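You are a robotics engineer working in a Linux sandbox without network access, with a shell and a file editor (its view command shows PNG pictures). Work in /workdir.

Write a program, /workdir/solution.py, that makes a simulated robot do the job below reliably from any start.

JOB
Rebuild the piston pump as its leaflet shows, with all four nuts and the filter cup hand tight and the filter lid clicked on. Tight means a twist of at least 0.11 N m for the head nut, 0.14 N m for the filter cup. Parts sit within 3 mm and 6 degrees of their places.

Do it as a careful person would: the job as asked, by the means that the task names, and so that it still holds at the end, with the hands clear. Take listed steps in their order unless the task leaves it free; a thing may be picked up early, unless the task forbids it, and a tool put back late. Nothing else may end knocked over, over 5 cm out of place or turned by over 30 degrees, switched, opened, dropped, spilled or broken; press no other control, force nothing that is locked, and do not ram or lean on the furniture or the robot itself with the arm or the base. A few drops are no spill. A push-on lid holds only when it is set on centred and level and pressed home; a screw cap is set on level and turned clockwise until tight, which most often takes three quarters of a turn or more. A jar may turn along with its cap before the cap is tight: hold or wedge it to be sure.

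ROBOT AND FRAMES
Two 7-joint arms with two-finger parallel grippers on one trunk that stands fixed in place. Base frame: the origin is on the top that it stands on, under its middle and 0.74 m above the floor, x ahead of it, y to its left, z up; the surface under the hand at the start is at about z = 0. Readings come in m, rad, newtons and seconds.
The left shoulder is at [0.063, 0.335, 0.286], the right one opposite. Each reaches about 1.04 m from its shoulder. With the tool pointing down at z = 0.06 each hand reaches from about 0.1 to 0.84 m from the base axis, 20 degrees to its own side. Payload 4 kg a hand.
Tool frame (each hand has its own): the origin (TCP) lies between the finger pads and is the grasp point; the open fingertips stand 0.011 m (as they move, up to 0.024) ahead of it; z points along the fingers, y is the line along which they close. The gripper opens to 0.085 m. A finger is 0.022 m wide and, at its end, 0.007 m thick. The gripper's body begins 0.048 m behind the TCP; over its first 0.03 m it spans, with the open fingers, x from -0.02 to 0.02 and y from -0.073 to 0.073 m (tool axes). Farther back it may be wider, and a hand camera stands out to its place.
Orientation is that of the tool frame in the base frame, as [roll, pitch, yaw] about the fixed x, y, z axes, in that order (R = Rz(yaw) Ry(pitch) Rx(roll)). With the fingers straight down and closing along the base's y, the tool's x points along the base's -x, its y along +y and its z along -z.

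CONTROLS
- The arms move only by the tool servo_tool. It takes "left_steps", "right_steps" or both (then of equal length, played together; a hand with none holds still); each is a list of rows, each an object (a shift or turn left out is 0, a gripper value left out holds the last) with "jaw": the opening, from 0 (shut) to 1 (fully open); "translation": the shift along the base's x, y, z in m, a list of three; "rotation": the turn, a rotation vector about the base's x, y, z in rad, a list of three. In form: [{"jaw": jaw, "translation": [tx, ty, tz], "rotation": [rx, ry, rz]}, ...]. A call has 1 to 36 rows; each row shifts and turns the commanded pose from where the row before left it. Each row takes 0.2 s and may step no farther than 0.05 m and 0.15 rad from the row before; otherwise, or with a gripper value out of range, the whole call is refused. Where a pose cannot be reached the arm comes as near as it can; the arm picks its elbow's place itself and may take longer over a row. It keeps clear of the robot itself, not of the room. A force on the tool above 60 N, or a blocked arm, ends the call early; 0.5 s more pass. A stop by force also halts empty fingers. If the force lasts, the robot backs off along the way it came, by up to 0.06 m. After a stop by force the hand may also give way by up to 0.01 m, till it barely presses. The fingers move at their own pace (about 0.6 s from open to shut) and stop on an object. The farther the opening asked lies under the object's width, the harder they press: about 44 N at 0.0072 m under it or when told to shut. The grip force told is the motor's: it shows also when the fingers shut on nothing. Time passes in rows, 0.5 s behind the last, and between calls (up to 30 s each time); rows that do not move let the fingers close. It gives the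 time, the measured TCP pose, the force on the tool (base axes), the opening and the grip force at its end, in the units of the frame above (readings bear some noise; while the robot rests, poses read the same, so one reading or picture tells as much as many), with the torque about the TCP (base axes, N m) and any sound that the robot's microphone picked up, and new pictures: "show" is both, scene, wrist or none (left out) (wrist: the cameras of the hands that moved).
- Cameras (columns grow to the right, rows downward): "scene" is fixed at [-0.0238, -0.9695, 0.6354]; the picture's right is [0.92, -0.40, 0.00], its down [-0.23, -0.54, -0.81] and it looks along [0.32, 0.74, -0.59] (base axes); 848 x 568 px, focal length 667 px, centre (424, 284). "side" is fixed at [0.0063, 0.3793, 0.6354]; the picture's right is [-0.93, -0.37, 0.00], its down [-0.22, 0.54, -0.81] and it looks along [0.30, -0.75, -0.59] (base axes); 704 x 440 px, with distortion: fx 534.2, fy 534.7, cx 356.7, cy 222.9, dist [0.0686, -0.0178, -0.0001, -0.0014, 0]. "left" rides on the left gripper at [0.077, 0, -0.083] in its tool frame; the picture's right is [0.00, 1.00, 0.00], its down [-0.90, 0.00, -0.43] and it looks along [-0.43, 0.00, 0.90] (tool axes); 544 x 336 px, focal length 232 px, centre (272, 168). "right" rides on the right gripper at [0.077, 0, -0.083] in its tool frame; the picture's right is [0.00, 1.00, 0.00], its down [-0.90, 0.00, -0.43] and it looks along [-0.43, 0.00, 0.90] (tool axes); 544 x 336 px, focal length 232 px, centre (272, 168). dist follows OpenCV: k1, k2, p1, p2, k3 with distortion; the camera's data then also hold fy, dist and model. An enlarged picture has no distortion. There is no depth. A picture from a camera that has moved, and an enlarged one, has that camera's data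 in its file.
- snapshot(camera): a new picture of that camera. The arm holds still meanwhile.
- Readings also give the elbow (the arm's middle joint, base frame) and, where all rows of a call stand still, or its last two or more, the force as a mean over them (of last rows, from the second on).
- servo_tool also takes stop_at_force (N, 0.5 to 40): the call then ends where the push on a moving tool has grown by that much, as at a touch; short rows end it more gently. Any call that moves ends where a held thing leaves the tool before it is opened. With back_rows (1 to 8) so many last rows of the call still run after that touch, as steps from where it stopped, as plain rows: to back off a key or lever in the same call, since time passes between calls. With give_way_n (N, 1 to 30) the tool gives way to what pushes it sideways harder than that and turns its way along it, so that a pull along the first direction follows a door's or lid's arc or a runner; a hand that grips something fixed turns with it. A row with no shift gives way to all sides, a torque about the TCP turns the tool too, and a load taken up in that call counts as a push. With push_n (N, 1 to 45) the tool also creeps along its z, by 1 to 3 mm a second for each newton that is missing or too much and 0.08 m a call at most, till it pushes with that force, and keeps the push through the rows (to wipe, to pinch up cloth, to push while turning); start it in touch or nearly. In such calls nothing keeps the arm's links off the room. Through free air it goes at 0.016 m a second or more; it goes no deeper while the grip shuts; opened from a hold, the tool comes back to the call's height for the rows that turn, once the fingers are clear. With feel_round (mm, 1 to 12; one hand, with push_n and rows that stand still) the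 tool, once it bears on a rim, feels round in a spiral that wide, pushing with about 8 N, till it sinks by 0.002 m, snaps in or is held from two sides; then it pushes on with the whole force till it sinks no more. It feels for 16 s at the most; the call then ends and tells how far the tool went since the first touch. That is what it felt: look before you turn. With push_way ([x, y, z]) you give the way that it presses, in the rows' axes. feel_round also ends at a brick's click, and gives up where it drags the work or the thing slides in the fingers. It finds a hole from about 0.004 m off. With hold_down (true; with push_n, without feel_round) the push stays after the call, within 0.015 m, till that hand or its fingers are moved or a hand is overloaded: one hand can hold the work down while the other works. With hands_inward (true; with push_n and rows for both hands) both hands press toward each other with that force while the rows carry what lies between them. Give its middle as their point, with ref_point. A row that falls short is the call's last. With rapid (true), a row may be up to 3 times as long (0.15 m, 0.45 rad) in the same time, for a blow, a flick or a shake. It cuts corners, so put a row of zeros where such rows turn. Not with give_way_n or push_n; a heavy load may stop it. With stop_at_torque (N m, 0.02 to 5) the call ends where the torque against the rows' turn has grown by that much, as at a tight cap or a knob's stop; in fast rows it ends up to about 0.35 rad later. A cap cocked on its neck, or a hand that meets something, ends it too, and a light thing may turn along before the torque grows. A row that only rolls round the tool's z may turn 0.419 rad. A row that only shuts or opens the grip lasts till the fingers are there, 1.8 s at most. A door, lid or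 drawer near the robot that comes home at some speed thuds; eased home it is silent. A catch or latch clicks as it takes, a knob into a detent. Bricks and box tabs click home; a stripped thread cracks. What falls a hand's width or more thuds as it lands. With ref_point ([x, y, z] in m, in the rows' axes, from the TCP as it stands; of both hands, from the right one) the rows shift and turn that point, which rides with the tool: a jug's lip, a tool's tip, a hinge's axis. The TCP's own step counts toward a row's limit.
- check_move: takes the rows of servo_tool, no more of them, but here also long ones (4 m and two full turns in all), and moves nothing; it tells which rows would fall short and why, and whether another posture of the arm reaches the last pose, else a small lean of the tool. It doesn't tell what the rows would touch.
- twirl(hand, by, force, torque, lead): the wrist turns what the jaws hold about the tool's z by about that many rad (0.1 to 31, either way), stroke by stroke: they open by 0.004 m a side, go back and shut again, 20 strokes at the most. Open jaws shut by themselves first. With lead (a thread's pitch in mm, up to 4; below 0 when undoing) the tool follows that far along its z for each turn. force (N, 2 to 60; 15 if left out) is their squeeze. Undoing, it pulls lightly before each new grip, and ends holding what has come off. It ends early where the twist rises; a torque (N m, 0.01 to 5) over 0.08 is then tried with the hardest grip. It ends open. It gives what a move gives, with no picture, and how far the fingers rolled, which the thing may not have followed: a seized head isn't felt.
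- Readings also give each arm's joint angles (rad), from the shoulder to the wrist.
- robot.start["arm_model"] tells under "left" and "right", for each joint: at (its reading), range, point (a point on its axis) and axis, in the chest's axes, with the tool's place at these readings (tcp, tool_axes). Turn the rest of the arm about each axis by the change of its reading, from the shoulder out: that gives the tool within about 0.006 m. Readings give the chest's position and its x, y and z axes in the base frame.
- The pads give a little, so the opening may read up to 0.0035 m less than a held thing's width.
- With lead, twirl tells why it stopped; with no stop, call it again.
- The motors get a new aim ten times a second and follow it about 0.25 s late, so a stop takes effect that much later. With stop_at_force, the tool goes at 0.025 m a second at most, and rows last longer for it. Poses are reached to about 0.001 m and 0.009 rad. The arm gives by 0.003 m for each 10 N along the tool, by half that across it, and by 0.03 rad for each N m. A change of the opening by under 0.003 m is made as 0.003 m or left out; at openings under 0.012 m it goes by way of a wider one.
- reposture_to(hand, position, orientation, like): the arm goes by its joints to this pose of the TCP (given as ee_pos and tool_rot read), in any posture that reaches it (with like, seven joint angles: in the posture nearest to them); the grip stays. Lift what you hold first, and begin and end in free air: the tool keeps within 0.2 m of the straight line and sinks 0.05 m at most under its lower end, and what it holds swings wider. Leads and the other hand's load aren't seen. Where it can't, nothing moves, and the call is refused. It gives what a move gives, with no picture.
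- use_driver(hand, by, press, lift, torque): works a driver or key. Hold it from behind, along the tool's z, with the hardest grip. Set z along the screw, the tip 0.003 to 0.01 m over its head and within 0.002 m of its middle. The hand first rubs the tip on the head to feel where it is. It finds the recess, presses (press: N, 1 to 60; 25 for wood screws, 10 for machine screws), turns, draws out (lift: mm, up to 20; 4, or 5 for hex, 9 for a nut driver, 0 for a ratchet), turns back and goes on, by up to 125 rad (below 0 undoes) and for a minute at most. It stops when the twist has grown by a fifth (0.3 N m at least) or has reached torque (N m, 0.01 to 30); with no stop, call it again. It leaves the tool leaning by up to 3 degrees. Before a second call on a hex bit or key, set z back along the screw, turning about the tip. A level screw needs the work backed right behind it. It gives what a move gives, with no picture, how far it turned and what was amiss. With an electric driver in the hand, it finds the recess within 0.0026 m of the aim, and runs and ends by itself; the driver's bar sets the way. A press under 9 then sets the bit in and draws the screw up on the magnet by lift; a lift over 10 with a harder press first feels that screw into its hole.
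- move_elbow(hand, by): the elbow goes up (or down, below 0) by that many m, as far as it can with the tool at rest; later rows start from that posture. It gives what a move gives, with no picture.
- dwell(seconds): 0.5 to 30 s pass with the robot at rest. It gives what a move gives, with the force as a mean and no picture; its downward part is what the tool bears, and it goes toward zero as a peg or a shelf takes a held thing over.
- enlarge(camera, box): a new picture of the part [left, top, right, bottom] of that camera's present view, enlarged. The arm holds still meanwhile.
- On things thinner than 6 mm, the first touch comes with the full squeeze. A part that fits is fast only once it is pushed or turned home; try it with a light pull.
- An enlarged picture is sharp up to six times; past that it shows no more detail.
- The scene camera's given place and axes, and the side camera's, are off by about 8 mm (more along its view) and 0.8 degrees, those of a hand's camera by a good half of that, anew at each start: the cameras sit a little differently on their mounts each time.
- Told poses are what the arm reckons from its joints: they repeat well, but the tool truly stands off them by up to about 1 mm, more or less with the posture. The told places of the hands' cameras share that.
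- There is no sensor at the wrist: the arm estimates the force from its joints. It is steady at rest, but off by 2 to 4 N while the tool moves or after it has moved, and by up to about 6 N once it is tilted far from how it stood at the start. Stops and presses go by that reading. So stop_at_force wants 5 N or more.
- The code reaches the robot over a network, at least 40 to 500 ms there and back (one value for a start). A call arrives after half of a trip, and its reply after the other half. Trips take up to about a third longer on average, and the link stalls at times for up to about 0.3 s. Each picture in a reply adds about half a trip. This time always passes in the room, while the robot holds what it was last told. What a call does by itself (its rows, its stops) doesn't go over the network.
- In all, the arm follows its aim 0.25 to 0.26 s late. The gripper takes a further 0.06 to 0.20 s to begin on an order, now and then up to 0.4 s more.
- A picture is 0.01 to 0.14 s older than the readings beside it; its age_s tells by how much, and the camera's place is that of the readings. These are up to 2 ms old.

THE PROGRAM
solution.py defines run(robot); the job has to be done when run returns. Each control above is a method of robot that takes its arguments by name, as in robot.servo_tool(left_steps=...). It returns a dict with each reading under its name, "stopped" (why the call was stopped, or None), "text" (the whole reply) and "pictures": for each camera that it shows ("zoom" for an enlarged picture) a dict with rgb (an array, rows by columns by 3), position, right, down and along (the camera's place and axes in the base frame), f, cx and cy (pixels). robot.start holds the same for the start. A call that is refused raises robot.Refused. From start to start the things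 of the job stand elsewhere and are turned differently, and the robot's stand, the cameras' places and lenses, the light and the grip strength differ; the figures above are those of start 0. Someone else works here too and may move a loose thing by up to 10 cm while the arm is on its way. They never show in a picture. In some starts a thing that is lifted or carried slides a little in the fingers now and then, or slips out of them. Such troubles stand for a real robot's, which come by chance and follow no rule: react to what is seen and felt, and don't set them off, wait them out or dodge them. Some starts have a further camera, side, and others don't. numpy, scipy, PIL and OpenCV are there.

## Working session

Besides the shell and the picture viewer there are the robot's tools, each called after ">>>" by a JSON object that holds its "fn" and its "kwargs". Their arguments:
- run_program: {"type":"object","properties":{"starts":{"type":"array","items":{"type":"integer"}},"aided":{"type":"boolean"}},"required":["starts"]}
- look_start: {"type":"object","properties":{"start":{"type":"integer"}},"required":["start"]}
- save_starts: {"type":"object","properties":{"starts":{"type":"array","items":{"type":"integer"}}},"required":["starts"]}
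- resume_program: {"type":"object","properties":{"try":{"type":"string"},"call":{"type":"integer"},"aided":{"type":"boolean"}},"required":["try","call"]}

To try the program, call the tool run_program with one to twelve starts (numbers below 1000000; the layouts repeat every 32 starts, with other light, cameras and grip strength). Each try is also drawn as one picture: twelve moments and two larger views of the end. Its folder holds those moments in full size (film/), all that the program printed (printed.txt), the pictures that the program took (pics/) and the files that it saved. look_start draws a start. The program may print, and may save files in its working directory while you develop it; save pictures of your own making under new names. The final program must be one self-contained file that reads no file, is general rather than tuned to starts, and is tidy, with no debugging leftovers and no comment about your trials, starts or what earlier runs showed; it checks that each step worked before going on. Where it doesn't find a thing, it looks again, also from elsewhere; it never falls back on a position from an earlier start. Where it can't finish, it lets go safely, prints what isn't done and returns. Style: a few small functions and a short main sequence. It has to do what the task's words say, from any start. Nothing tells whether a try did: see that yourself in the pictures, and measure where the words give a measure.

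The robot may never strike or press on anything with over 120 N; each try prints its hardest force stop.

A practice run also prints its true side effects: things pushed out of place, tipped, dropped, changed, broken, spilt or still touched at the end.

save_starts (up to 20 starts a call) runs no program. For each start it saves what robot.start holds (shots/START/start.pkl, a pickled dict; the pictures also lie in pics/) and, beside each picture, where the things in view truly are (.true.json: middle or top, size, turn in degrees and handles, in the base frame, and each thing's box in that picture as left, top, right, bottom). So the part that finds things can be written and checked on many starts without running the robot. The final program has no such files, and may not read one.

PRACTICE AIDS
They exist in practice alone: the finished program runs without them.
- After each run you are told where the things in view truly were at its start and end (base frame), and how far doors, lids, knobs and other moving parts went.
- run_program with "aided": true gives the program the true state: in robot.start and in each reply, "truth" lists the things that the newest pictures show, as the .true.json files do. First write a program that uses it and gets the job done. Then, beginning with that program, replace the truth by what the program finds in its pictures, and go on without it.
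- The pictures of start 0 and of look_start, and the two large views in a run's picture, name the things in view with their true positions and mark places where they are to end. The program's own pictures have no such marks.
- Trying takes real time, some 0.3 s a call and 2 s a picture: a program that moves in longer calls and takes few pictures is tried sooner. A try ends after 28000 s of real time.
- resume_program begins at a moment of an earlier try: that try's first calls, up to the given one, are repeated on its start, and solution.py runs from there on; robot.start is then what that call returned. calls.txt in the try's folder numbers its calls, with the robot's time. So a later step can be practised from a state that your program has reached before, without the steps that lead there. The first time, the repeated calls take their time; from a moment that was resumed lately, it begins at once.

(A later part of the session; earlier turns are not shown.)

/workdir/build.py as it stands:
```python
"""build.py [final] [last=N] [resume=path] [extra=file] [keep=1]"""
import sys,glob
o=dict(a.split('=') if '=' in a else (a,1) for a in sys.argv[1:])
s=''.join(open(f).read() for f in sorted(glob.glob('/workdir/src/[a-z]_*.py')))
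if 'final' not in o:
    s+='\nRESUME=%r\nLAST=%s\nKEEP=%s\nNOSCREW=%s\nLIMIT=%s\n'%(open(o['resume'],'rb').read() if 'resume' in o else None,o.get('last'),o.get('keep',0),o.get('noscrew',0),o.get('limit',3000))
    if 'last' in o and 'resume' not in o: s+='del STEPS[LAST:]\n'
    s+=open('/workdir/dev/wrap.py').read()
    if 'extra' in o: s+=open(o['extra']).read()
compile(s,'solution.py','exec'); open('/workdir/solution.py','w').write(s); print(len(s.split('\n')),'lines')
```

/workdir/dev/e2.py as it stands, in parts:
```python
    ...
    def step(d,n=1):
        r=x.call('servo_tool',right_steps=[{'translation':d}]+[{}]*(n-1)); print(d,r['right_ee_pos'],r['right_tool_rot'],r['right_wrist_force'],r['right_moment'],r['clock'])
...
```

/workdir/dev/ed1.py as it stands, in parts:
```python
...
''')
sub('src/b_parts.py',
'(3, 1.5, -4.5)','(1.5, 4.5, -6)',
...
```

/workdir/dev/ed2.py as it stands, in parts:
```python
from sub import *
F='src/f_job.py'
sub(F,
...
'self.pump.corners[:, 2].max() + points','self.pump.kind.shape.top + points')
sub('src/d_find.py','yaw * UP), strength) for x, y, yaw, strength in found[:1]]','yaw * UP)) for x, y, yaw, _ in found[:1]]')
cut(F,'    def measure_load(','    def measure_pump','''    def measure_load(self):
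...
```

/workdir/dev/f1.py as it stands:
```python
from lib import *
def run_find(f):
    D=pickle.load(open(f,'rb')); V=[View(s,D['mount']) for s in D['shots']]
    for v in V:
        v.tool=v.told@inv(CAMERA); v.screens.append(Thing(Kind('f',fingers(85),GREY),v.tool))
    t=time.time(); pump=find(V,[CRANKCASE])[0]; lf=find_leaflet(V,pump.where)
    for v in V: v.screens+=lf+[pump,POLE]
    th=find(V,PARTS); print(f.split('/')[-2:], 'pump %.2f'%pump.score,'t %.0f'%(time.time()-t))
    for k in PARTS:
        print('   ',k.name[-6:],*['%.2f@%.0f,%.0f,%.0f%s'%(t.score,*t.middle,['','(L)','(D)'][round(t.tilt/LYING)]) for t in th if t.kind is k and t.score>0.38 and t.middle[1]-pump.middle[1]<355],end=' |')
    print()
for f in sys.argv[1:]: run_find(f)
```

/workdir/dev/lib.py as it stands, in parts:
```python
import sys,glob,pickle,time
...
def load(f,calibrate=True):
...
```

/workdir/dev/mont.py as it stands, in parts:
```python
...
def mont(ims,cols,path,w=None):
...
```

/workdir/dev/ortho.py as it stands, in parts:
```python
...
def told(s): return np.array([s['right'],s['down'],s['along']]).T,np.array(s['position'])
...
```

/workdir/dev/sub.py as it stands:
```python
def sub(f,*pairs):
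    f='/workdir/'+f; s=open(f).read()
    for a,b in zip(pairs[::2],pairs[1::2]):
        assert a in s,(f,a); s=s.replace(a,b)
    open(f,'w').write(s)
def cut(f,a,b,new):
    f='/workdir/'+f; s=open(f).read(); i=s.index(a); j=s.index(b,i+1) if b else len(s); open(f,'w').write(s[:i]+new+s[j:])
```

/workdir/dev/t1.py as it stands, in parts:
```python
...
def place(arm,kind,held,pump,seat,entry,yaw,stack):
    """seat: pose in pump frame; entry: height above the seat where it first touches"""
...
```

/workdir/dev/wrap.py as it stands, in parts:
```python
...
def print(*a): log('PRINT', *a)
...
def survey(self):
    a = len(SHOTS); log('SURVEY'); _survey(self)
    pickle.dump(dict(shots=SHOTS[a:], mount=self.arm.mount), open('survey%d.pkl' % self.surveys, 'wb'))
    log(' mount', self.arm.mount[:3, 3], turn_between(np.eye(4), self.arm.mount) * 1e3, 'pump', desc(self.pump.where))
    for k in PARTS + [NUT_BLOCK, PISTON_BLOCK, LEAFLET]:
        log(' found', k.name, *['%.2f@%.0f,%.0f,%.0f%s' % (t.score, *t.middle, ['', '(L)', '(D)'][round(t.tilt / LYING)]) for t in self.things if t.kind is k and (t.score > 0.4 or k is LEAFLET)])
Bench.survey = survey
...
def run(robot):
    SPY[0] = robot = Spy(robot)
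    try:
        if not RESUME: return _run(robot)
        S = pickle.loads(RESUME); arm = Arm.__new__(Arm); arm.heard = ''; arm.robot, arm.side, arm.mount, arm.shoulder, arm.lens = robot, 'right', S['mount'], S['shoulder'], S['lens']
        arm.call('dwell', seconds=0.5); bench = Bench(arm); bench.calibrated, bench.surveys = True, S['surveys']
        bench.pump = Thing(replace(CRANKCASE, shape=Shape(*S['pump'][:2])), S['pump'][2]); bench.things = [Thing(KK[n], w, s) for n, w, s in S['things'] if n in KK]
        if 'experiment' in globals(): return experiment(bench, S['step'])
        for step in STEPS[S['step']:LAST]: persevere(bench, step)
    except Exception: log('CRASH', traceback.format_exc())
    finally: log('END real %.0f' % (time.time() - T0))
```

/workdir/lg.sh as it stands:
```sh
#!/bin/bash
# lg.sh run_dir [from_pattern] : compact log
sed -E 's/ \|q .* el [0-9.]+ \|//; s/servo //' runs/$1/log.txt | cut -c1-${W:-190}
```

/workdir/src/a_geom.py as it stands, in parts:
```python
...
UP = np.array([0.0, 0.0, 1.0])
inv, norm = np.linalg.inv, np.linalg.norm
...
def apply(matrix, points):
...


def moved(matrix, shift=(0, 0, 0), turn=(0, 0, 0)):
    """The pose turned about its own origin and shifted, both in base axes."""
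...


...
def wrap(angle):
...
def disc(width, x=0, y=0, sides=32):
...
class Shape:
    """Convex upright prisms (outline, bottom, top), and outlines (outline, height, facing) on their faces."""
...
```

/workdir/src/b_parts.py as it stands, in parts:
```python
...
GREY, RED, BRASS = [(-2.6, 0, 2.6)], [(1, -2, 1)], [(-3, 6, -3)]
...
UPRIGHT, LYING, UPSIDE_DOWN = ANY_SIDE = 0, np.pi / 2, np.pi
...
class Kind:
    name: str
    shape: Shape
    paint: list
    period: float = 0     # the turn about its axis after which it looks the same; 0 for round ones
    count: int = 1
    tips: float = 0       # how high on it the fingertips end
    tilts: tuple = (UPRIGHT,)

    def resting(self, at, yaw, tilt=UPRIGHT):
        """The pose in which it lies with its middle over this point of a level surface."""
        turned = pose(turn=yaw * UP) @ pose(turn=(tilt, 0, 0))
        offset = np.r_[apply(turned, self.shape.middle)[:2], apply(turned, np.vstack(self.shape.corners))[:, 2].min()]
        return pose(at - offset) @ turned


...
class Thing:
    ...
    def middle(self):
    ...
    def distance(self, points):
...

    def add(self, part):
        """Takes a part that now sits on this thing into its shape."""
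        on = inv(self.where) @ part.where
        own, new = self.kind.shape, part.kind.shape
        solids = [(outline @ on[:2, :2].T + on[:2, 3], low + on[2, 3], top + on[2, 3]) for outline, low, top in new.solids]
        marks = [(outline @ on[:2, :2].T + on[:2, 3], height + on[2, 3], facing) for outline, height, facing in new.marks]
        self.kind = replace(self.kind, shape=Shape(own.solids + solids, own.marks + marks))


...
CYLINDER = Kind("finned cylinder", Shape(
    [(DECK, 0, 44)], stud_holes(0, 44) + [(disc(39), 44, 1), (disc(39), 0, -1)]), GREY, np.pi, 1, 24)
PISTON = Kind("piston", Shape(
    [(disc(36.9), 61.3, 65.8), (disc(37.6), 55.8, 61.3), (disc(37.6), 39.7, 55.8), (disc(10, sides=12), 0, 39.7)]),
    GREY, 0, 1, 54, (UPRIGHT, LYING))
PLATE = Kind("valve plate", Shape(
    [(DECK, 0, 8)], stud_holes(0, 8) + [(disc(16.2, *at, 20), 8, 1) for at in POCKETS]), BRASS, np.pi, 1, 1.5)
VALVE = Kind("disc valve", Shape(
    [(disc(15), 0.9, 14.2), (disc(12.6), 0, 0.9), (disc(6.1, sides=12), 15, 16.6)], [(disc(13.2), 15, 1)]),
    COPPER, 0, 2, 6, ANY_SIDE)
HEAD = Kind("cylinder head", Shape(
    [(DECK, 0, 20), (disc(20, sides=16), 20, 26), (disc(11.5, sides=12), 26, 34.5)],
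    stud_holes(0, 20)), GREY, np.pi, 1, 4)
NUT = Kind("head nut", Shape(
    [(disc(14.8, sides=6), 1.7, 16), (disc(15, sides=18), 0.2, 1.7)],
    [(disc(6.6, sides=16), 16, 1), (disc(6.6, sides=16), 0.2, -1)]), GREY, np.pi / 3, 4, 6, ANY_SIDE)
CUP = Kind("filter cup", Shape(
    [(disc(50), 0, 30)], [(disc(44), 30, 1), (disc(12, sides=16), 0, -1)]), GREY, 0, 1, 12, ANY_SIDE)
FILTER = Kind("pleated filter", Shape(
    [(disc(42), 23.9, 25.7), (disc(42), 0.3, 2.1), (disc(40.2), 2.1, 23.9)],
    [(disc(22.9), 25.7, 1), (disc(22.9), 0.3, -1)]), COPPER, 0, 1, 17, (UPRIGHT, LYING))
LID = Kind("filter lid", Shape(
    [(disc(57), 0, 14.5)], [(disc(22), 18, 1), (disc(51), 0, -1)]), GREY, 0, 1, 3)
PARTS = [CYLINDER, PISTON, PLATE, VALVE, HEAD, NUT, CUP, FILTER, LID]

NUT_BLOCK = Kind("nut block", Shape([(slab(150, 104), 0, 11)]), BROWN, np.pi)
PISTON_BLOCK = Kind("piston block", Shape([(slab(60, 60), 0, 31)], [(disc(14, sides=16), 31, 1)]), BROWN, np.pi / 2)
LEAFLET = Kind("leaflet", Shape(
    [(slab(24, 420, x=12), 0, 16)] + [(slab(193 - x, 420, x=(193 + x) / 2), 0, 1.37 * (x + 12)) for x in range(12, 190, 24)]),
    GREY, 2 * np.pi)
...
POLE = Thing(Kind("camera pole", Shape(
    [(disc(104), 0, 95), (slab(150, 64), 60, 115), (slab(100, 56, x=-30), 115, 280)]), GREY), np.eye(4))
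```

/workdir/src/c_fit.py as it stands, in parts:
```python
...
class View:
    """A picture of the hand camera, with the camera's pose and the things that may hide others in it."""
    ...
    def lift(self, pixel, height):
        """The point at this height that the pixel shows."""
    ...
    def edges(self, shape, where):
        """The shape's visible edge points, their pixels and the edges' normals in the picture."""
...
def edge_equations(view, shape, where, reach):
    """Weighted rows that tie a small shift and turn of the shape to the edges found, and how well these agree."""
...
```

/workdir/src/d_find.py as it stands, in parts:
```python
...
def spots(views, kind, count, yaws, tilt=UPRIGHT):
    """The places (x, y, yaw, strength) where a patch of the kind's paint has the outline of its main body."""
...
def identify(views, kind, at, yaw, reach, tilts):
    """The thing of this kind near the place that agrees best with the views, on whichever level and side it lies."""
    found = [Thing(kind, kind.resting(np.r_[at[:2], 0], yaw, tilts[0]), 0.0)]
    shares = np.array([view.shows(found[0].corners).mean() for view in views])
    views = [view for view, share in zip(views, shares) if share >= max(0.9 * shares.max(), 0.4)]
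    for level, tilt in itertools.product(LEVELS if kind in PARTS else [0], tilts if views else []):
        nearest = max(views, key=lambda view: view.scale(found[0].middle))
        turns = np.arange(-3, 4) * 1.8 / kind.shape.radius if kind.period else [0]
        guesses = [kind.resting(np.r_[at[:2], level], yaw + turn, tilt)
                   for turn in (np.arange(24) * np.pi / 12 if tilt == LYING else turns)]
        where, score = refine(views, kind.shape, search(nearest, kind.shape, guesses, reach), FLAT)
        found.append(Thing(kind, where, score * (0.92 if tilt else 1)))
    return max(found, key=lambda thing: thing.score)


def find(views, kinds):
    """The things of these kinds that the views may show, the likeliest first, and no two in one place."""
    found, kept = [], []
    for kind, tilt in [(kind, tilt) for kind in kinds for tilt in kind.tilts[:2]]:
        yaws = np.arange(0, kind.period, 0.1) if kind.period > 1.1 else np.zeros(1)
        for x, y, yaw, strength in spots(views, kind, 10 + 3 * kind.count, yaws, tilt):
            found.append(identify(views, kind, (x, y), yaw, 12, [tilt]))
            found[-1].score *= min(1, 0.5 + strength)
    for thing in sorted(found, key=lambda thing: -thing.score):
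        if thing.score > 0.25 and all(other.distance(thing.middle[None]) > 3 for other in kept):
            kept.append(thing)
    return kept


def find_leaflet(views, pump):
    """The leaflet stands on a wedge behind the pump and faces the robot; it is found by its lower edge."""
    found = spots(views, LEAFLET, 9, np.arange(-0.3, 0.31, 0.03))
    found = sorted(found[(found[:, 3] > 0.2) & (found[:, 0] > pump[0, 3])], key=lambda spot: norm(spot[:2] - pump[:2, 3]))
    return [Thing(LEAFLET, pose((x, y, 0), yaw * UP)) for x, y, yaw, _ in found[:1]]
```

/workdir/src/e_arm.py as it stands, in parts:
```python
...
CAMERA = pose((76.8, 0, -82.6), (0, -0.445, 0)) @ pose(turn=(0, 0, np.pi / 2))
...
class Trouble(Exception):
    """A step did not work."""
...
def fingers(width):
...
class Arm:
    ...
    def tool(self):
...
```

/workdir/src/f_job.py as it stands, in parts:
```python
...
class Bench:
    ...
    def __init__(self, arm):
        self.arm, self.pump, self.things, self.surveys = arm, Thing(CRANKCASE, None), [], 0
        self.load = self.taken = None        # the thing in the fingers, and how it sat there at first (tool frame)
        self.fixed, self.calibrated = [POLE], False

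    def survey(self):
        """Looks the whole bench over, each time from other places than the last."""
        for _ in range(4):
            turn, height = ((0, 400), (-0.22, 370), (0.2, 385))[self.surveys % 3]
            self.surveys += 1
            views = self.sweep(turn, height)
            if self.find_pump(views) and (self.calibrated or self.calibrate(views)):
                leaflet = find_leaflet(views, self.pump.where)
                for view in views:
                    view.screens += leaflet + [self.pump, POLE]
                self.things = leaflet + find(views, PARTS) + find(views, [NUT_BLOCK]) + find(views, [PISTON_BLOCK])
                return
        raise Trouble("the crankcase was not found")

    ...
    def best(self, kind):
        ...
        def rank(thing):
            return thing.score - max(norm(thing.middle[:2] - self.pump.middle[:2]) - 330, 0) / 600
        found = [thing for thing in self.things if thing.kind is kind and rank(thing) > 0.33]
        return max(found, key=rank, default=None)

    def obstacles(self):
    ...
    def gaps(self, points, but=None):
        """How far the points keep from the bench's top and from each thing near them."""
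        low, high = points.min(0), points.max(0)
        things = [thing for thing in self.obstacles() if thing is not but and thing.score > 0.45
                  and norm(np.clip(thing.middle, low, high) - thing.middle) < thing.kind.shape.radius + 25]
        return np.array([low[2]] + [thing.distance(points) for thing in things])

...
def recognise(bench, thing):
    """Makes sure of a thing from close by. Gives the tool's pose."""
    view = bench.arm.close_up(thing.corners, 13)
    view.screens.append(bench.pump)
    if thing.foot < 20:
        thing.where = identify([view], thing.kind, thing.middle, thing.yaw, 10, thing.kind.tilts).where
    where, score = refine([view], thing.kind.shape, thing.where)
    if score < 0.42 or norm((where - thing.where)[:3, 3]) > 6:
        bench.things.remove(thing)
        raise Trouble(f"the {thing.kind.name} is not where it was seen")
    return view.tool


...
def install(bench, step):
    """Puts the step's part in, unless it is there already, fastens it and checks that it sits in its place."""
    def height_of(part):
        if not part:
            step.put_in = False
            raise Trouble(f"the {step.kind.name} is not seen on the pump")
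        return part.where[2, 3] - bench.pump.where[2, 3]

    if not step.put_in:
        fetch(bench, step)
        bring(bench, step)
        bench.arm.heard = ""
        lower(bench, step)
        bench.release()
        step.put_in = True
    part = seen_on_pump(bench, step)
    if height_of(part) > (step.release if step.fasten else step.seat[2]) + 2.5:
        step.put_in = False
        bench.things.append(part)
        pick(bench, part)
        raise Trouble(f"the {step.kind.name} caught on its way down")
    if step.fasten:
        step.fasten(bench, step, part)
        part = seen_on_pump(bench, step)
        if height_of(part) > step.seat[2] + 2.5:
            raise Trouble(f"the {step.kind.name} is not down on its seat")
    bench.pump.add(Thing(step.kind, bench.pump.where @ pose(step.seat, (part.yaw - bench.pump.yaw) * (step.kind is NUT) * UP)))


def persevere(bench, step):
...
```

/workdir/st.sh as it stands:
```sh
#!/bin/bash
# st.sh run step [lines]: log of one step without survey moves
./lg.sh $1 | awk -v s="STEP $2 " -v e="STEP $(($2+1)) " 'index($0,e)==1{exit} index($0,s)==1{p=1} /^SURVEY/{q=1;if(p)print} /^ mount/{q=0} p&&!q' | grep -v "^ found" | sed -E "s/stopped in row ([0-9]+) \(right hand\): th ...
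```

View /tmp/m.jpg

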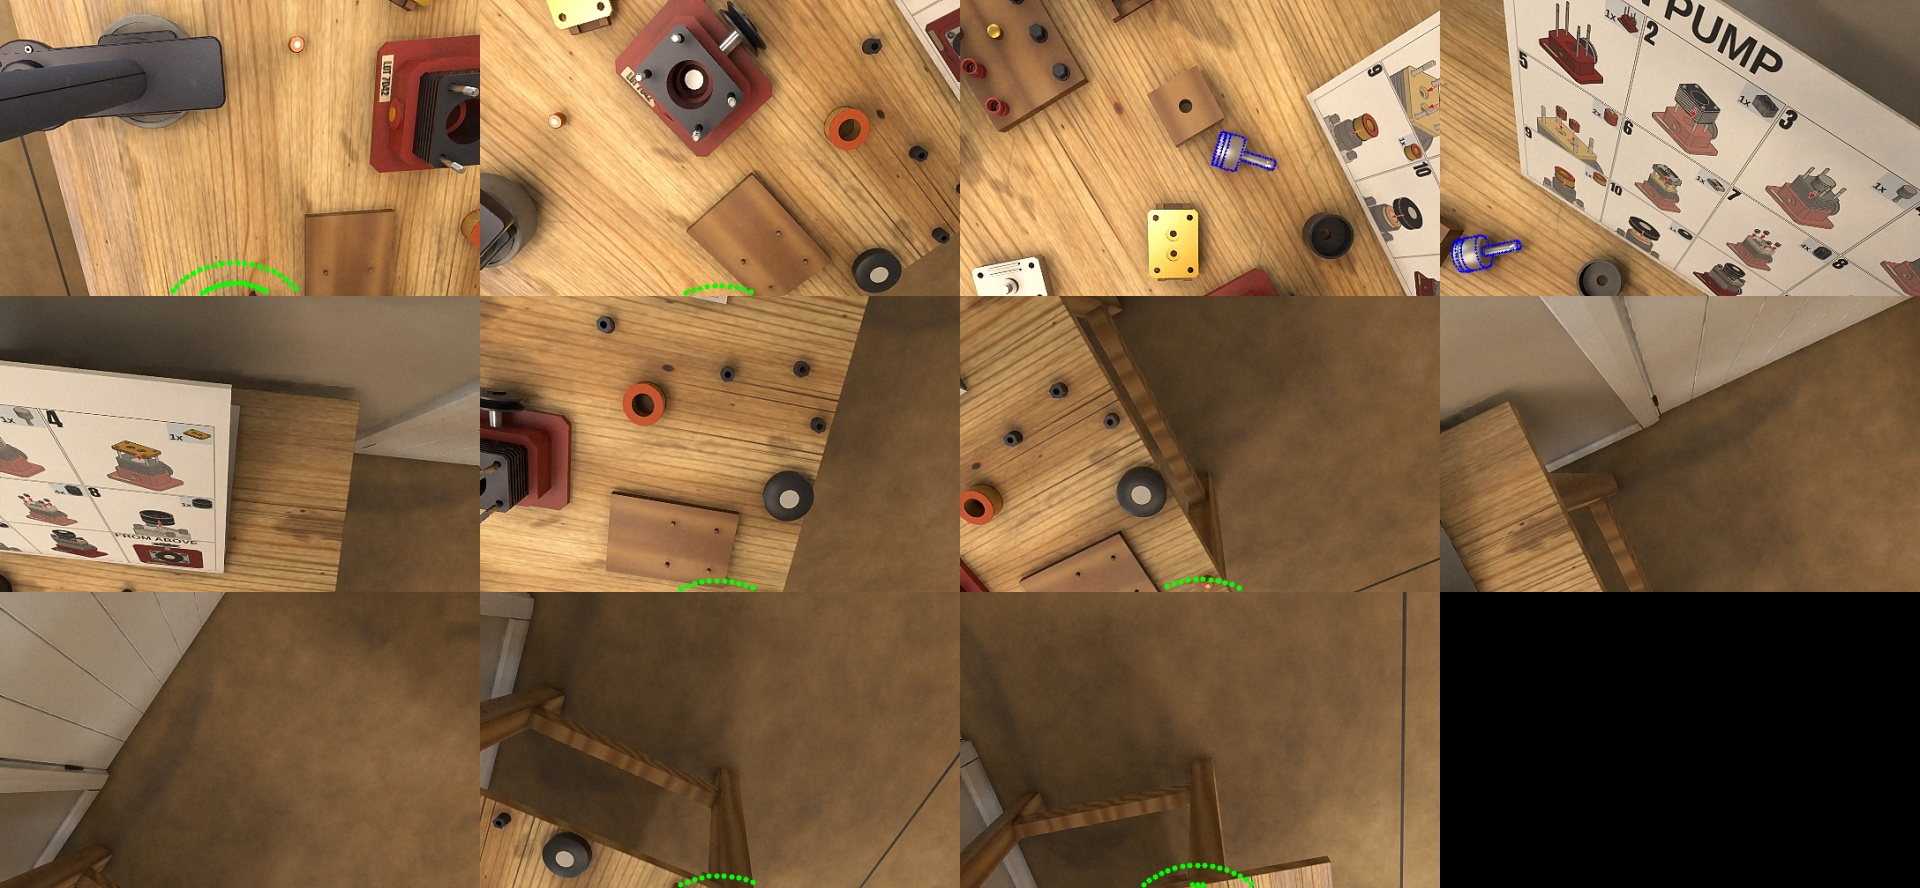

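```bash
cd /workdir/dev; cat > ed3.py <<'E'
from sub import *
import re
F='src/f_job.py'
sub('src/b_parts.py','    count: int = 1\n','',
'''    def add(self, part):''','''    def covers(self, other):
        """Whether the two stand in one place."""
        return self.distance([(*other.middle[:2], z) for z in (5, 15, other.middle[2])]) < 3

    def add(self, part):''',
'np.pi, 1, 24)','np.pi, 24)','GREY, 0, 1, 54','GREY, 0, 54','np.pi, 1, 1.5)','np.pi, 1.5)','COPPER, 0, 2, 6','COPPER, 0, 6','np.pi, 1, 4)','np.pi, 4)',
'np.pi / 3, 4, 6','np.pi / 3, 6','GREY, 0, 1, 12','GREY, 0, 12','COPPER, 0, 1, 17','COPPER, 0, 17','GREY, 0, 1, 3)','GREY, 0, 3)',
'PARTS = [CYLINDER, PISTON, PLATE, VALVE, HEAD, NUT, CUP, FILTER, LID]','PARTS = [CYLINDER, PISTON, PLATE, VALVE, VALVE, HEAD, NUT, NUT, NUT, NUT, CUP, FILTER, LID]')
sub('src/d_find.py','(0.92 if tilt else 1)','(0.96 if tilt else 1)')
cut('src/d_find.py','def find(','def find_leaflet','''def find(views, kinds):
    """The things of these kinds that the views may show, the likeliest first. Those listed rule out others in their places."""
    found, kept, sure = [], [], []
    for kind, tilt in [(kind, tilt) for kind in dict.fromkeys(kinds) for tilt in kind.tilts[:2]]:
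        yaws = np.arange(0, kind.period, 0.1) if kind.period > 1.1 else np.zeros(1)
        for x, y, yaw, strength in spots(views, kind, 10 + 3 * kinds.count(kind), yaws, tilt):
            found.append(identify(views, kind, (x, y), yaw, 12, [tilt]))
            found[-1].score *= min(1, 0.5 + strength) * (0.87 if tilt else 1)
    for thing in sorted(found, key=lambda thing: -thing.score):
        alike = [other for other in kept if other.kind is thing.kind]
        if thing.score > 0.25 and not any(other.covers(thing) for other in sure + alike):
            kept.append(thing)
            sure += [thing] if len(alike) < kinds.count(thing.kind) else []
    return kept


''')
sub(F,'''        self.fixed, self.calibrated = [POLE], False
''','''        self.fixed, self.calibrated = [POLE], False
        self.wanted, self.missed = list(PARTS), []      # missed: things that were not there on a closer look
''',
'find(views, PARTS)','find(views, self.wanted)',
'''            return thing.score - max(norm(thing.middle[:2] - self.pump.middle[:2]) - 330, 0) / 600
        found = [thing for thing in self.things if thing.kind is kind and rank(thing) > 0.33]
''','''            return (thing.score - max(norm(thing.middle[:2] - self.pump.middle[:2]) - 330, 0) / 600
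                    - 0.1 * sum(other.kind is kind and other.covers(thing) for other in self.missed))
        found = [thing for thing in self.things if thing.kind is kind and rank(thing) > 0.28
                 and norm((thing.middle - self.arm.shoulder)[:2]) > 80]
''',
'''        things = [thing for thing in self.obstacles() if thing is not but and thing.score > 0.45
                  and norm(np.clip(thing.middle, low, high) - thing.middle) < thing.kind.shape.radius + 25]
''','''        things = [thing for thing in self.obstacles() if thing.score > 0.45
                  and norm(np.clip(thing.middle, low, high) - thing.middle) < thing.kind.shape.radius + 25
                  and not (but and thing.kind in PARTS and thing.covers(but))]
''',
'''        bench.things.remove(thing)
        raise Trouble(f"the {thing.kind.name} is not where''','''        bench.things.remove(thing)
        bench.missed.append(thing)
        raise Trouble(f"the {thing.kind.name} is not where''',
'''(step.kind is NUT) * UP)))
''','''(step.kind is NUT) * UP)))
    bench.wanted.remove(step.kind)
''')
sub('dev/wrap.py','for k in PARTS + [NUT_BLOCK, PISTON_BLOCK, LEAFLET]:\n        log','for k in [*dict.fromkeys(self.wanted), NUT_BLOCK, PISTON_BLOCK, LEAFLET]:\n        log',
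"bench.calibrated, bench.surveys = True, S['surveys']","bench.calibrated, bench.surveys, bench.wanted = True, S['surveys'], PARTS[S['step']:]")
E
python ed3.py; sed -i 's/for k in PARTS:/for k in dict.fromkeys(PARTS):/' f1.py; python f1.py ../runs/025_start{66,69,72}/survey1.pkl > /tmp/a.txt & python f1.py ../runs/025_start{74,75}/survey1.pkl ../runs/025_start67/survey2.pkl; wait; cat /tmp/a.txt; cd ..; grep -n "STEP\|SURVEY\|PRINT" runs/025_start67/log.txt | head; grep -A14 "STEP 1" runs/025_start67/log.txt | cut -c1-120
```

```text
['025_start74', 'survey1.pkl'] pump 0.67 t 28
    linder 0.87@138,-17,22 |    piston 0.72@447,31,49 |     plate 0.66@378,51,16 |     valve 0.72@300,-194,7 0.72@324,11,7 |    r head 0.63@95,101,11 |    ad nut 0.78@484,-232,8 0.76@195,-63,8 0.75@209,-127,8 0.72@129,-99,8 0.42@692,125,19(L) |    er cup 0.72@444,-62,15 |    filter 0.81@85,-202,13 |    er lid 0.80@463,-362,7 |
['025_start75', 'survey1.pkl'] pump 0.61 t 28
    linder 0.68@405,-94,22 |    piston 0.55@301,125,49 |     plate 0.69@218,90,16 |     valve 0.64@98,-32,7 0.46@117,-206,7 |    r head 0.55@186,-115,11 |    ad nut 0.70@418,-279,8 0.69@187,-383,8 0.68@146,-43,8 0.63@111,-159,8 0.52@21,-303,8 0.42@81,-278,8 0.38@551,177,7(L) |    er cup 0.48@348,-218,15 |    filter 0.67@256,-364,13 |    er lid 0.71@370,-334,7 |
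['025_start67', 'survey2.pkl'] pump 0.58 t 25
    linder |    piston 0.49@365,141,49 |     plate 0.87@260,86,16 |     valve 0.81@146,-382,7 0.55@145,16,7 0.50@83,-277,8(L) 0.46@-16,-402,19(L) |    r head 0.67@74,135,11 |    ad nut 0.82@430,-152,8 0.77@407,-276,8 0.75@374,-381,8 0.75@425,-349,8 0.61@582,223,8 0.40@37,167,8 0.39@326,-54,19 0.38@396,-15,19 |    er cup 0.66@418,9,15 0.53@653,-768,25(L) 0.47@334,-54,36(L) 0.41@617,-768,36(L) |    filter 0.81@364,-197,13 |    er lid 0.82@290,-370,7 |
['025_start66', 'survey1.pkl'] pump 0.71 t 27
    linder 0.91@271,56,22 |    piston 0.56@540,170,49 |     plate 0.74@372,37,16 |     valve 0.71@299,-433,7 0.59@143,35,7 0.41@139,-322,19(L) |    r head 0.69@459,-3,11 |    ad nut 0.77@196,-142,8 0.77@153,-409,8 0.76@491,-172,8 0.75@254,-88,8 0.50@46,-286,19 0.40@636,-456,7(L) 0.40@67,-273,7(L) 0.39@630,137,19(L) 0.39@712,154,19(L) |    er cup 0.80@461,-250,15 0.38@656,-463,25(L) |    filter 0.77@380,-280,13 |    er lid 0.88@376,-409,7 |
['025_start69', 'survey1.pkl'] pump 0.61 t 26
    linder 0.73@449,-345,22 |    piston 0.49@225,-151,49 |     plate 0.64@371,-31,16 |     valve 0.60@221,-86,7 0.58@366,-313,7 |    r head 0.56@158,1,11 |    ad nut 0.70@338,-444,8 0.70@306,-75,8 0.68@246,-264,8 0.65@313,-537,8 0.50@20,-304,8 |    er cup 0.49@154,-146,15 |    filter 0.70@490,-485,13 |    er lid 0.76@394,-501,7 |
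['025_start72', 'survey1.pkl'] pump 0.64 t 27
    linder 0.74@85,-128,22 |    piston 0.53@155,6,49 |     plate 0.66@409,36,16 |     valve 0.67@445,-224,7 0.61@378,-78,7 |    r head 0.65@205,142,11 |    ad nut 0.72@137,-248,8 0.70@388,-276,8 0.69@225,-381,8 0.68@177,-147,8 0.54@679,213,19 0.46@69,-283,19(L) 0.39@551,160,7(L) 0.39@-115,-402,19 |    er cup 0.57@352,-204,15 |    filter 0.69@419,-130,13 |    er lid 0.80@324,-327,7 |
2:SURVEY
31:STEP 0 finned cylinder call 30 real 74
60:STEP 1 piston call 54 real 121
74:PRINT Trying again: the piston is not where it was seen.
76:SURVEY
106:PRINT Trying again: the piston is not where it was seen.
108:SURVEY
138:PRINT Trying again: the piston is not where it was seen.
140:SURVEY
170:PRINT Trying again: the piston is not where it was seen.
STEP 1 piston call 54 real 121
  #56 103.1 servo 5  [421.3  82.6 167.7] F [-0.7, -1.4, -0.9] Mz -0.28 w 48.5 0.1 |q [ 1.03  0.69  0.32  1.34 -0.22  1.1
  #57 105.1 servo 1 {'stop_at_force': 14} [421.   82.7 136.6] F [-1.2, -0.4, 0.6] Mz -0.15 w 48.5 0.1 |q [ 1.02  0.73  0
 fit hover piston [420.58  82.24   0.  ] yaw -3.1 tilt [0. 0.] moved [-0.76 -0.37  0.  ] score 0.56
 fit 9 recognise [420.61  81.97   0.62] yaw -3.1 tilt [0. 0.] score 0.58
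  #60 108.0 servo 2  [420.7  80.9 100.8] F [-1.3, -0.4, 0.7] Mz -0.2 w 48.5 0.0 |q [ 1.02  0.77  0.3   1.44 -0.25  0.97 
  #61 110.0 servo 6 {'stop_at_force': 8} [420.7  80.8  75.7] F [-0.3, -0.1, -0.7] Mz -0.12 w 48.5 0.0 |q [ 1.01  0.8   0
  #62 111.4 servo 2  [420.7  81.1  76.1] F [-0.4, -0.2, -0.9] Mz -0.15 w 24.4 0.1 |q [ 1.01  0.8   0.29  1.46 -0.27  0.9
  #63 112.9 servo 2  [420.7  81.1  76. ] F [-0.5, -0.2, -0.7] Mz -0.13 w 48.5 0.0 |q [ 1.01  0.8   0.29  1.46 -0.27  0.9
  #64 114.2 servo 3  [419.9  81.2 135.9] F [-0.7, 0.1, -1.1] Mz -0.2 w 48.5 0.0 |q [ 1.02  0.72  0.31  1.4  -0.24  1.06 
  #66 117.9 servo 11  [421.3  82.3 171.4] F [-0.6, -0.3, -1.0] Mz -0.14 w 48.5 0.0 |q [ 0.85  0.68  0.    1.33 -0.    1.
  #67 120.0 servo 1 {'stop_at_force': 14} [420.4  82.2 135.7] F [-0.9, 0.4, 0.6] Mz -0.06 w 48.5 0.1 |q [ 0.85  0.72  0.
 fit hover piston [409.77  85.27  11.5 ] yaw -0.3 tilt [0. 0.] moved [-10.81   3.03  11.5 ] score 0.10
 fit 10 recognise [409.54  85.32  10.74] yaw -0.3 tilt [0. 0.] score 0.10
PRINT Trying again: the piston is not where it was seen.
```

```bash
cd /workdir; python build.py resume=runs/025_start67/state1.pkl last=3 keep=1 limit=900
```

```text
1245 lines
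```

>>> {"fn": "resume_program", "kwargs": {"try": "025_start67", "call": 54}}

```text
start 67: the program ran to its end; ended at 614 s after 230 calls; force stops 0; side effects: none; picture: runs/028_start67/film.png
truly, at the start (base frame, m): finned cylinder middle [0.407, -0.084, 0.022], turned -95.0 degrees; piston middle [0.42, 0.081, 0.033], turned 78.0 degrees; valve plate middle [0.259, 0.085, 0.016], turned -119.0 degrees; disc valve middle [0.144, 0.015, 0.008], turned -29.0 degrees; disc valve middle [0.145, -0.383, 0.008], turned 124.0 degrees; cylinder head middle [0.072, 0.134, 0.018], turned 162.0 degrees; pleated filter middle [0.363, -0.199, 0.013], turned -179.0 degrees; head nut middle [0.429, -0.153, 0.008], turned 166.0 degrees; head nut middle [0.373, -0.383, 0.008], turned -25.0 degrees; head nut middle [0.406, -0.278, 0.008], turned -166.0 degrees; head nut middle [0.424, -0.351, 0.008], turned 28.0 degrees; filter cup middle [0.416, 0.007, 0.015], turned -169.0 degrees; filter lid middle [0.289, -0.371, 0.009], turned 179.0 degrees; pump leaflet middle [0.564, -0.055, 0.133], turned -90.0 degrees; pump crankcase middle [0.288, -0.055, 0.067], turned -90.0 degrees; short plate rest middle [0.259, 0.085, 0.006], turned -119.0 degrees
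truly, at the end (base frame, m): finned cylinder middle [0.281, -0.055, 0.072], turned -90.0 degrees; piston middle [0.397, 0.077, 0.019], turned 60.0 degrees; valve plate middle [0.259, 0.085, 0.016], turned -119.0 degrees; disc valve middle [0.144, 0.015, 0.008], turned -29.0 degrees; disc valve middle [0.145, -0.383, 0.008], turned 124.0 degrees; cylinder head middle [0.072, 0.134, 0.018], turned 162.0 degrees; pleated filter middle [0.363, -0.199, 0.013], turned -179.0 degrees; head nut middle [0.429, -0.153, 0.008], turned 166.0 degrees; head nut middle [0.373, -0.383, 0.008], turned -25.0 degrees; head nut middle [0.406, -0.278, 0.008], turned -166.0 degrees; head nut middle [0.424, -0.351, 0.008], turned 28.0 degrees; filter cup middle [0.416, 0.007, 0.015], turned -169.0 degrees; filter lid middle [0.289, -0.371, 0.009], turned 179.0 degrees; pump leaflet middle [0.564, -0.055, 0.133], turned -90.0 degrees; clutch drum middle [0.28, 0.7, 0.026], turned -90.0 degrees; clutch leaflet middle [0.564, 0.7, 0.133], turned -90.0 degrees
```

```bash
cd /workdir; W=200 ./st.sh 028_start67 1 60; grep "found piston" runs/028_start67/log.txt; cat vv.py; python vv.py 028_67:1-6 3 600
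```

```text
STEP 1 piston call 1 real 47
 #3 104.4 5 [420.9 83.2 168.7] F [-0.5, 0.1, -0.8] Mz -0.1 w 48.5 0.0
 #4 106.5 1 sf14 [422. 82.3 137. ] F [0.7, 0.3, 0.2] Mz -0.13 w 48.8 0.0
 fit hover piston [442.51 129.78 30.3 ] yaw -33.0 tilt [-31.22 -48.04] moved [ -5.8 5.69 -19.17] score 0.14 SIDE 1 ['0.11', '0.14']
 fit 1 recognise [442.7 129.55 30.34] yaw -33.2 tilt [-31.38 -47.94] score 0.16 
PRINT Trouble: the piston is not where it was seen.
SURVEY
 mount [ 1.69 -2.63 -4.81] [-2.24 1.36 1.51] pump [281.5 -53.71 -0. ] yaw 90.2 tilt [0. 0.]
 #31 178.4 35 [366.6 142.8 162.7] F [-0.7, -2.0, -0.2] Mz -0.08 w 49.2 0.1
 #32 181.9 2 sf14 [367.4 141.1 95.1] F [0.3, 0.5, 0.7] Mz -0.24 w 49.2 0.2
 fit hover piston [398.97 106.36 18.8 ] yaw -137.5 tilt [-38.69 42.26] moved [-0.98 0.5 0. ] score 0.47 SIDE 1 ['0.16', '0.47']
 fit 2 recognise [399.35 105.65 19.97] yaw -137.8 tilt [-38.47 42.46] score 0.53 
 #35 184.0 2 [365.2 141.6 60.7] F [-0.1, -0.3, -0.6] Mz -0.26 w 49.2 0.1
 #36 185.9 6 sf8 [364.6 141.8 35.4] F [-0.7, 0.4, 0.5] Mz -0.13 w 49.2 0.1
 #37 187.7 2 [364.3 141.8 35.1] F [-0.8, 0.1, 0.7] Mz -0.16 w 37.4 25.5
 #38 189.0 3 [364.6 142.2 75.3] F [-0.1, -0.7, -1.6] Mz -0.02 w 37.4 25.9
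 fit 3 measure_load [398.77 106.3 58.49] yaw -32.4 tilt [-38.54 42.4 ] score 0.56 off [-0.05 -0.1 -0.04]
 #41 192.5 8 [182.2 185. 186. ] F [0.0, 0.3, -1.1] Mz -0.17 w 37.4 25.3
 #42 198.3 3 sf14 [180.9 187.3 60.1] F [-1.4, 0.4, -0.3] Mz -0.26 w 37.4 25.8
 fit 4 measure_load [224.26 163.45 43.28] yaw -8.3 tilt [-49.49 28.88] score 0.53 off [-0.03 -0.11 -0.03]
 fit 5 measure_load [224.26 163.45 43.28] yaw -8.7 tilt [-49.49 28.87] score 0.53 off [-0.03 -0.11 -0.03]
 #44 202.4 14 sf9 [180.5 187.8 35. ] F [-0.4, -0.6, 3.1] Mz -0.12 w 37.4 25.6
 #45 203.8 2 [180.5 187.8 32.7] F [-1.0, -0.8, 0.5] Mz -0.17 w 45.9 0.1
 #46 205.9 7 [180.5 187.3 93.8] F [0.3, -0.8, -0.8] Mz -0.23 w 45.9 0.0
 #47 check right hand would fall short: row 7, 8, 9, 10, 11, 12, 13, 14, 15, 16, 17 (row 7: the arm would meet the robot's body; short by 0.004 m and 0.052 rad; no clear posture reaches the last pose
 #48 check right hand would fall short: row 7, 8, 9, 10, 11, 12, 13, 14, 15, 16, 17, 18 (row 7: the arm would meet the robot's body; short by 0.004 m and 0.07 rad; no clear posture reaches the last p
 #50 207.9 3 [180.8 187.4 172.1] F [-0.5, -0.3, -0.6] Mz -0.24 w 49.2 0.0
 #51 211.8 2 sf14 [180.6 187.9 94.6] F [-0.9, 0.5, 1.5] Mz -0.24 w 49.2 0.1
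 fit hover piston [224.07 163.6 18.8 ] yaw -120.3 tilt [-49.48 28.89] moved [0.81 0.88 0.13] score 0.46 SIDE 1 ['0.13', '0.46']
 fit 6 recognise [224.38 163.32 19.39] yaw -120.4 tilt [-49.43 28.97] score 0.49 
 #53 check right hand would fall short: row 7, 8, 9, 10, 11, 12, 13, 14, 15, 16, 17 (row 7: the arm would meet the robot's body; short by 0.004 m and 0.052 rad; no clear posture reaches the last pose
 #54 check right hand would fall short: row 6, 7, 8, 9, 10, 11, 12, 13, 14, 15, 16, 17, 18 (row 6: the arm would meet the robot's body; short by 0.003 m and 0.035 rad; no clear posture reaches the la
 #56 214.3 2 [180.9 187. 60.9] F [-0.8, -0.6, -0.1] Mz -0.25 w 49.2 0.1
 #57 216.2 6 sf8 [180.9 187.8 36. ] F [-0.1, -0.4, 1.2] Mz -0.2 w 49.2 0.1
 #58 217.7 2 [180.9 187.6 36. ] F [-0.2, -0.6, 1.3] Mz -0.22 w 37.4 25.9
 #59 219.1 3 [180.7 187.3 75.1] F [-0.3, 1.1, -2.6] Mz -0.23 w 37.4 25.8
 fit 7 measure_load [223.77 163.32 57.88] yaw -103.8 tilt [-49.41 29.01] score 0.48 off [-0.11 -0.04 0.09]
 fit 8 measure_load [223.77 163.32 57.88] yaw -103.9 tilt [-49.41 29.01] score 0.48 off [-0.11 -0.04 0.09]
 #62 221.9 4 [181.5 186.3 187.1] F [-1.1, -1.0, -1.8] Mz -0.15 w 37.4 25.9
 #63 227.7 3 sf14 [181.9 186.1 61. ] F [-0.3, 0.0, 0.2] Mz -0.23 w 37.4 25.3
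 fit 9 measure_load [225.55 162.8 43.22] yaw 76.1 tilt [-49.61 28.67] score 0.47 off [-0.1 -0.03 0.08]
 fit 10 measure_load [225.55 162.8 43.22] yaw 75.9 tilt [-49.61 28.67] score 0.48 off [-0.1 -0.03 0.08]
 #65 231.8 14 sf9 [181.3 186.7 35.8] F [-1.3, -2.0, 6.3] Mz -0.25 w 37.4 26.0
 #66 233.6 2 [181.3 186.7 35.9] F [-0.1, -0.5, 0.7] Mz -0.23 w 46.2 0.1
 #67 235.7 7 [181.6 186.5 93.2] F [-0.4, -0.3, -1.7] Mz -0.34 w 45.9 0.1
 #68 check right hand would fall short: row 7, 8, 9, 10, 11, 12, 13, 14, 15, 16, 17 (row 7: the arm would meet the robot's body; short by 0.004 m and 0.052 rad; no clear posture reaches the last pose
 #69 check right hand would fall short: row 7, 8, 9, 10, 11, 12, 13, 14, 15, 16, 17, 18 (row 7: the arm would meet the robot's body; short by 0.004 m and 0.07 rad; no clear posture reaches the last p
 #71 237.8 3 [181. 186.4 172.2] F [0.2, 0.2, -0.7] Mz -0.16 w 49.2 0.0
 #72 241.6 2 sf14 [181.7 186.8 95.2] F [-0.3, 0.3, 1.1] Mz -0.19 w 49.2 0.1
 fit hover piston [222.53 159.76 18.8 ] yaw -125.3 tilt [-46.76 33.11] moved [1.1 1.64 0.11] score 0.27 SIDE 1 ['0.13', '0.27']
 fit 11 recognise [223.1 159.91 19.18] yaw -124.7 tilt [-47.13 32.59] score 0.28 
PRINT Trouble: the piston is not where it was seen.
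SURVEY
 mount [ 1.69 -2.63 -4.81] [-2.24 1.36 1.51] pump [281.36 -53.64 -0. ] yaw 90.2 tilt [0. 0.]
PRINT Trouble: the hand finds no way to the place.
SURVEY
 mount [ 1.69 -2.63 -4.81] [-2.24 1.36 1.51] pump [281.35 -53.54 -0. ] yaw 90.2 tilt [0. 0.]
 #122 check right hand would fall short: row 2, 3, 4, 5, 16 (row 2: the arm would meet the robot's body; short by 0.006 m and 0.017 rad; no clear posture reaches the last pose from here; it does with
 #123 check right hand would fall short: row 2, 3, 4, 5, 16 (row 2: the arm would meet the robot's body; short by 0.01 m and 0.035 rad; no clear posture reaches the last pose from here; it does with 
 #125 356.5 9 [183.2 188.2 192.3] F [0.2, -1.2, -0.1] Mz -0.12 w 49.2 0.0
 found piston 0.41@367,142,19(L)
 found piston block 0.78@346,208,16
 found piston 0.40@184,188,19(L)
 found piston block 0.64@347,208,16
 found piston 0.51@183,188,19(L)
 found piston block 0.66@346,208,16
 found piston 0.42@384,86,19(L)
 found piston block 0.73@346,208,16
 found piston 0.45@384,85,19(L)
 found piston block
 found piston 0.49@384,87,19(L)
 found piston block 0.70@347,207,16
"""vv.py run:n,n,... run:n ... [cols]"""
import sys,cv2,glob
sys.path.insert(0,'/workdir/dev')
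from mont import mont
ims=[];cols=3;w=None
for a in sys.argv[1:]:
    if ':' not in a:
        if int(a)<20: cols=int(a)
        else: w=int(a)
        continue
    r,ns=a.split(':'); d=glob.glob('/workdir/runs/'+r.replace('_','_start'))[0]
    for n in ns.split(','):
        for k in (range(int(n.split('-')[0]),int(n.split('-')[1])+1) if '-' in n else [int(n)]):
            i=cv2.imread(d+'/v%03d.jpg'%k)
            if i is not None: ims.append(i[...,::-1])
mont(ims,cols,'/tmp/m.jpg',w)
```

View /tmp/m.jpg

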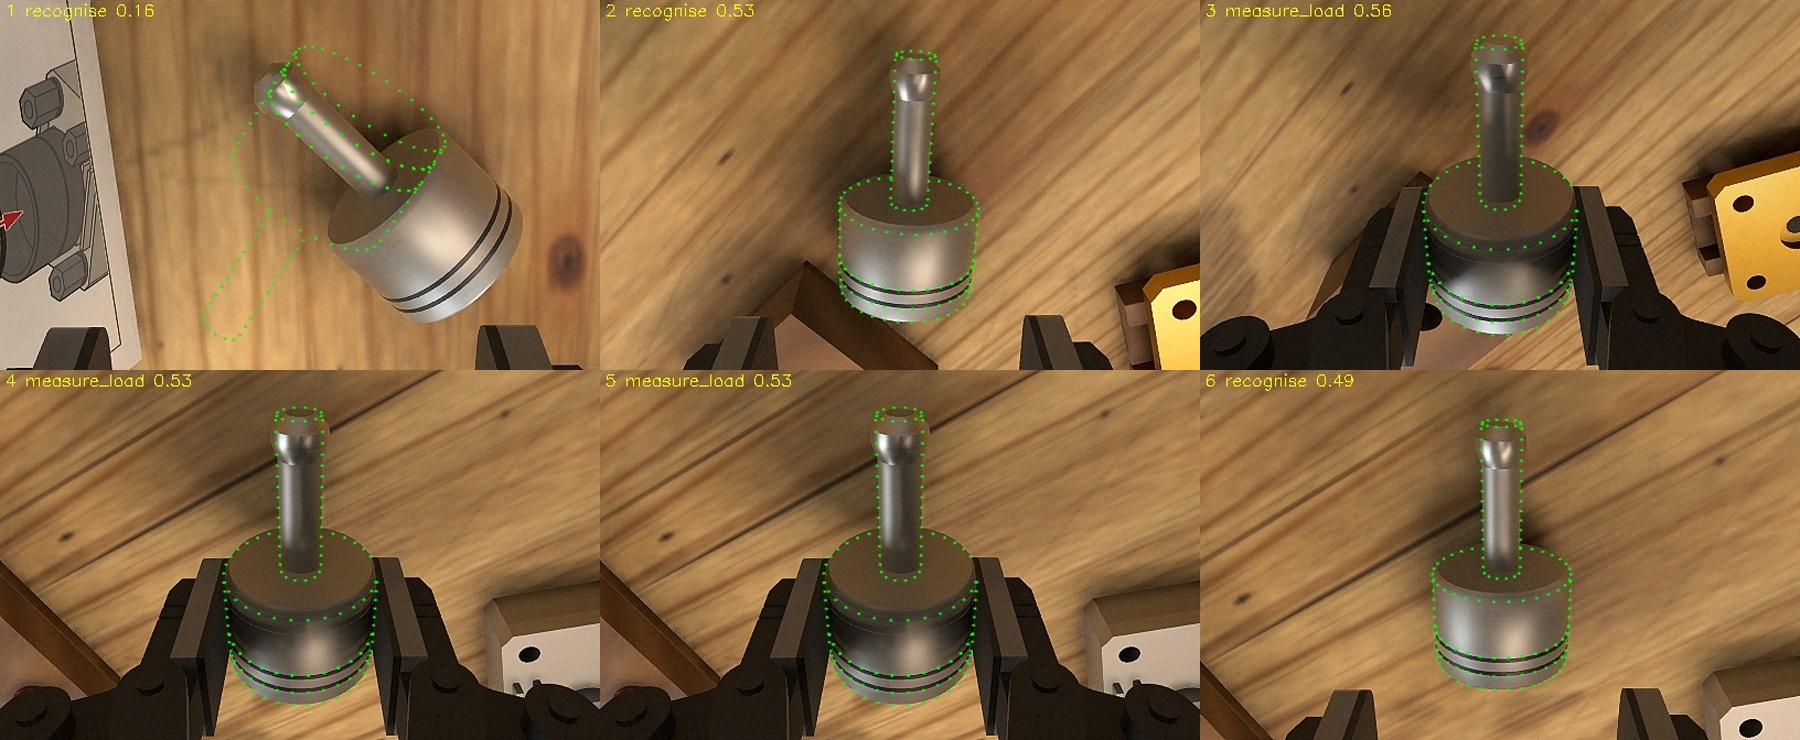

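```bash
cd /workdir/dev; cat > p3.py <<'E'
from lib import *
st=pickle.load(open('../runs/028_start67/state1.pkl','rb')); S=pickle.load(open('../runs/028_start67/shots1.pkl','rb'))
V=[];W=[]
for s in S:
    if s['f']<700: continue
    v=View(s,st['mount']); v.tool=v.told@inv(CAMERA)
    if v.tool[2,3]<90: continue
    v.screens.append(Thing(Kind('f',fingers(49),GREY),v.tool))
    t=identify([v],PISTON,v.lift(np.array(v.rgb.shape[1::-1])/2,19),0,30,[LYING]); print(v.tool[:3,3],t.middle,t.score)
    if t.score>0.25: V.append(v);W.append(t.where)
par=dict(D=37.6,z0=38.3,H=65.6,a0=55.9,a1=57.1,b0=60.5,b1=61.7,d=9.6)
fn=lambda D,z0,H,a0,a1,b0,b1,d:Shape([(disc(D),z0,H),(disc(D),a0,a1),(disc(D),b0,b1),(disc(d,sides=12),0,z0)])
keys=list(par); fr=np.array((1,1,0,0,0,1.))
for reach in (6,4,3,3,2,2,2,2):
    sh0=fn(**par); Dv=[(fn(**{**par,k:par[k]+1e-4}).edges[:,:3]-sh0.edges[:,:3])/1e-4 for k in keys]; R=[];B=[]
    for i,(v,w) in enumerate(zip(V,W)):
        p,s,sh,a=edge_equations(v,sh0,w,reach); idx=[np.abs(sh0.edges[:,:3]-q).sum(1).argmin() for q in apply(inv(w),p)]
        E=np.zeros((len(p),6*len(V)));E[:,6*i:6*i+6]=np.c_[s,np.cross(p-w[:3,3],s)/sh0.radius]*fr
        R.append(np.c_[E,np.array([((d[idx]@w[:3,:3].T)*s).sum(1)*(k!='H') for k,d in zip(keys,Dv)]).T]);B.append(sh)
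    R=np.vstack(R);B=np.concatenate(B);stp=np.linalg.solve(R.T@R+np.eye(R.shape[1]),R.T@B)
    for i in range(len(V)): q=stp[6*i:6*i+6]*fr; W[i]=moved(W[i],q[:3],q[3:]/sh0.radius)
    for k,d in zip(keys,stp[6*len(V):]): par[k]+=d
sh=fn(**par); print({k:round(float(x),2) for k,x in par.items()},[round(float(edge_equations(v,sh,w,2)[3]),2) for v,w in zip(V,W)])
ims=[]
for v,w in list(zip(V,W))[:6]:
    im=v.rgb.astype(np.uint8).copy(); px=v.edges(sh,w)[1]; c=px.mean(0); h=np.abs(px-c).max()*1.15; k=280/h
    im=cv2.warpAffine((255*(im/255.)**0.7).astype(np.uint8),np.array([[k,0,280-k*c[0]],[0,k,280-k*c[1]]]),(560,560),flags=cv2.INTER_CUBIC)
    for p in (px-c)*k+280: cv2.circle(im,tuple((p*16).round().astype(int).tolist()),14,(0,255,0),-1,cv2.LINE_AA,4)
    ims.append(im)
mont(ims,3,'/tmp/m.jpg',560)
E
python p3.py
```

```text
[422.49  82.85 136.57] [394.2  109.09  18.8 ] 0.20684212182675474
[360.16 -45.7  138.74] [328.35 -73.02  30.3 ] 0.20551651299105045Traceback (most recent call last):
  File "/workdir/dev/p3.py", line 20, in <module>
    R=np.vstack(R);B=np.concatenate(B);stp=np.linalg.solve(R.T@R+np.eye(R.shape[1]),R.T@B)
    return _nx.concatenate(arrs, 0, dtype=dtype, casting=casting)
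           ~~~~~~~~~~~~~~~^^^^^^^^^^^^^^^^^^^^^^^^^^^^^^^^^^^^^^^
ValueError: need at least one array to concatenate
```

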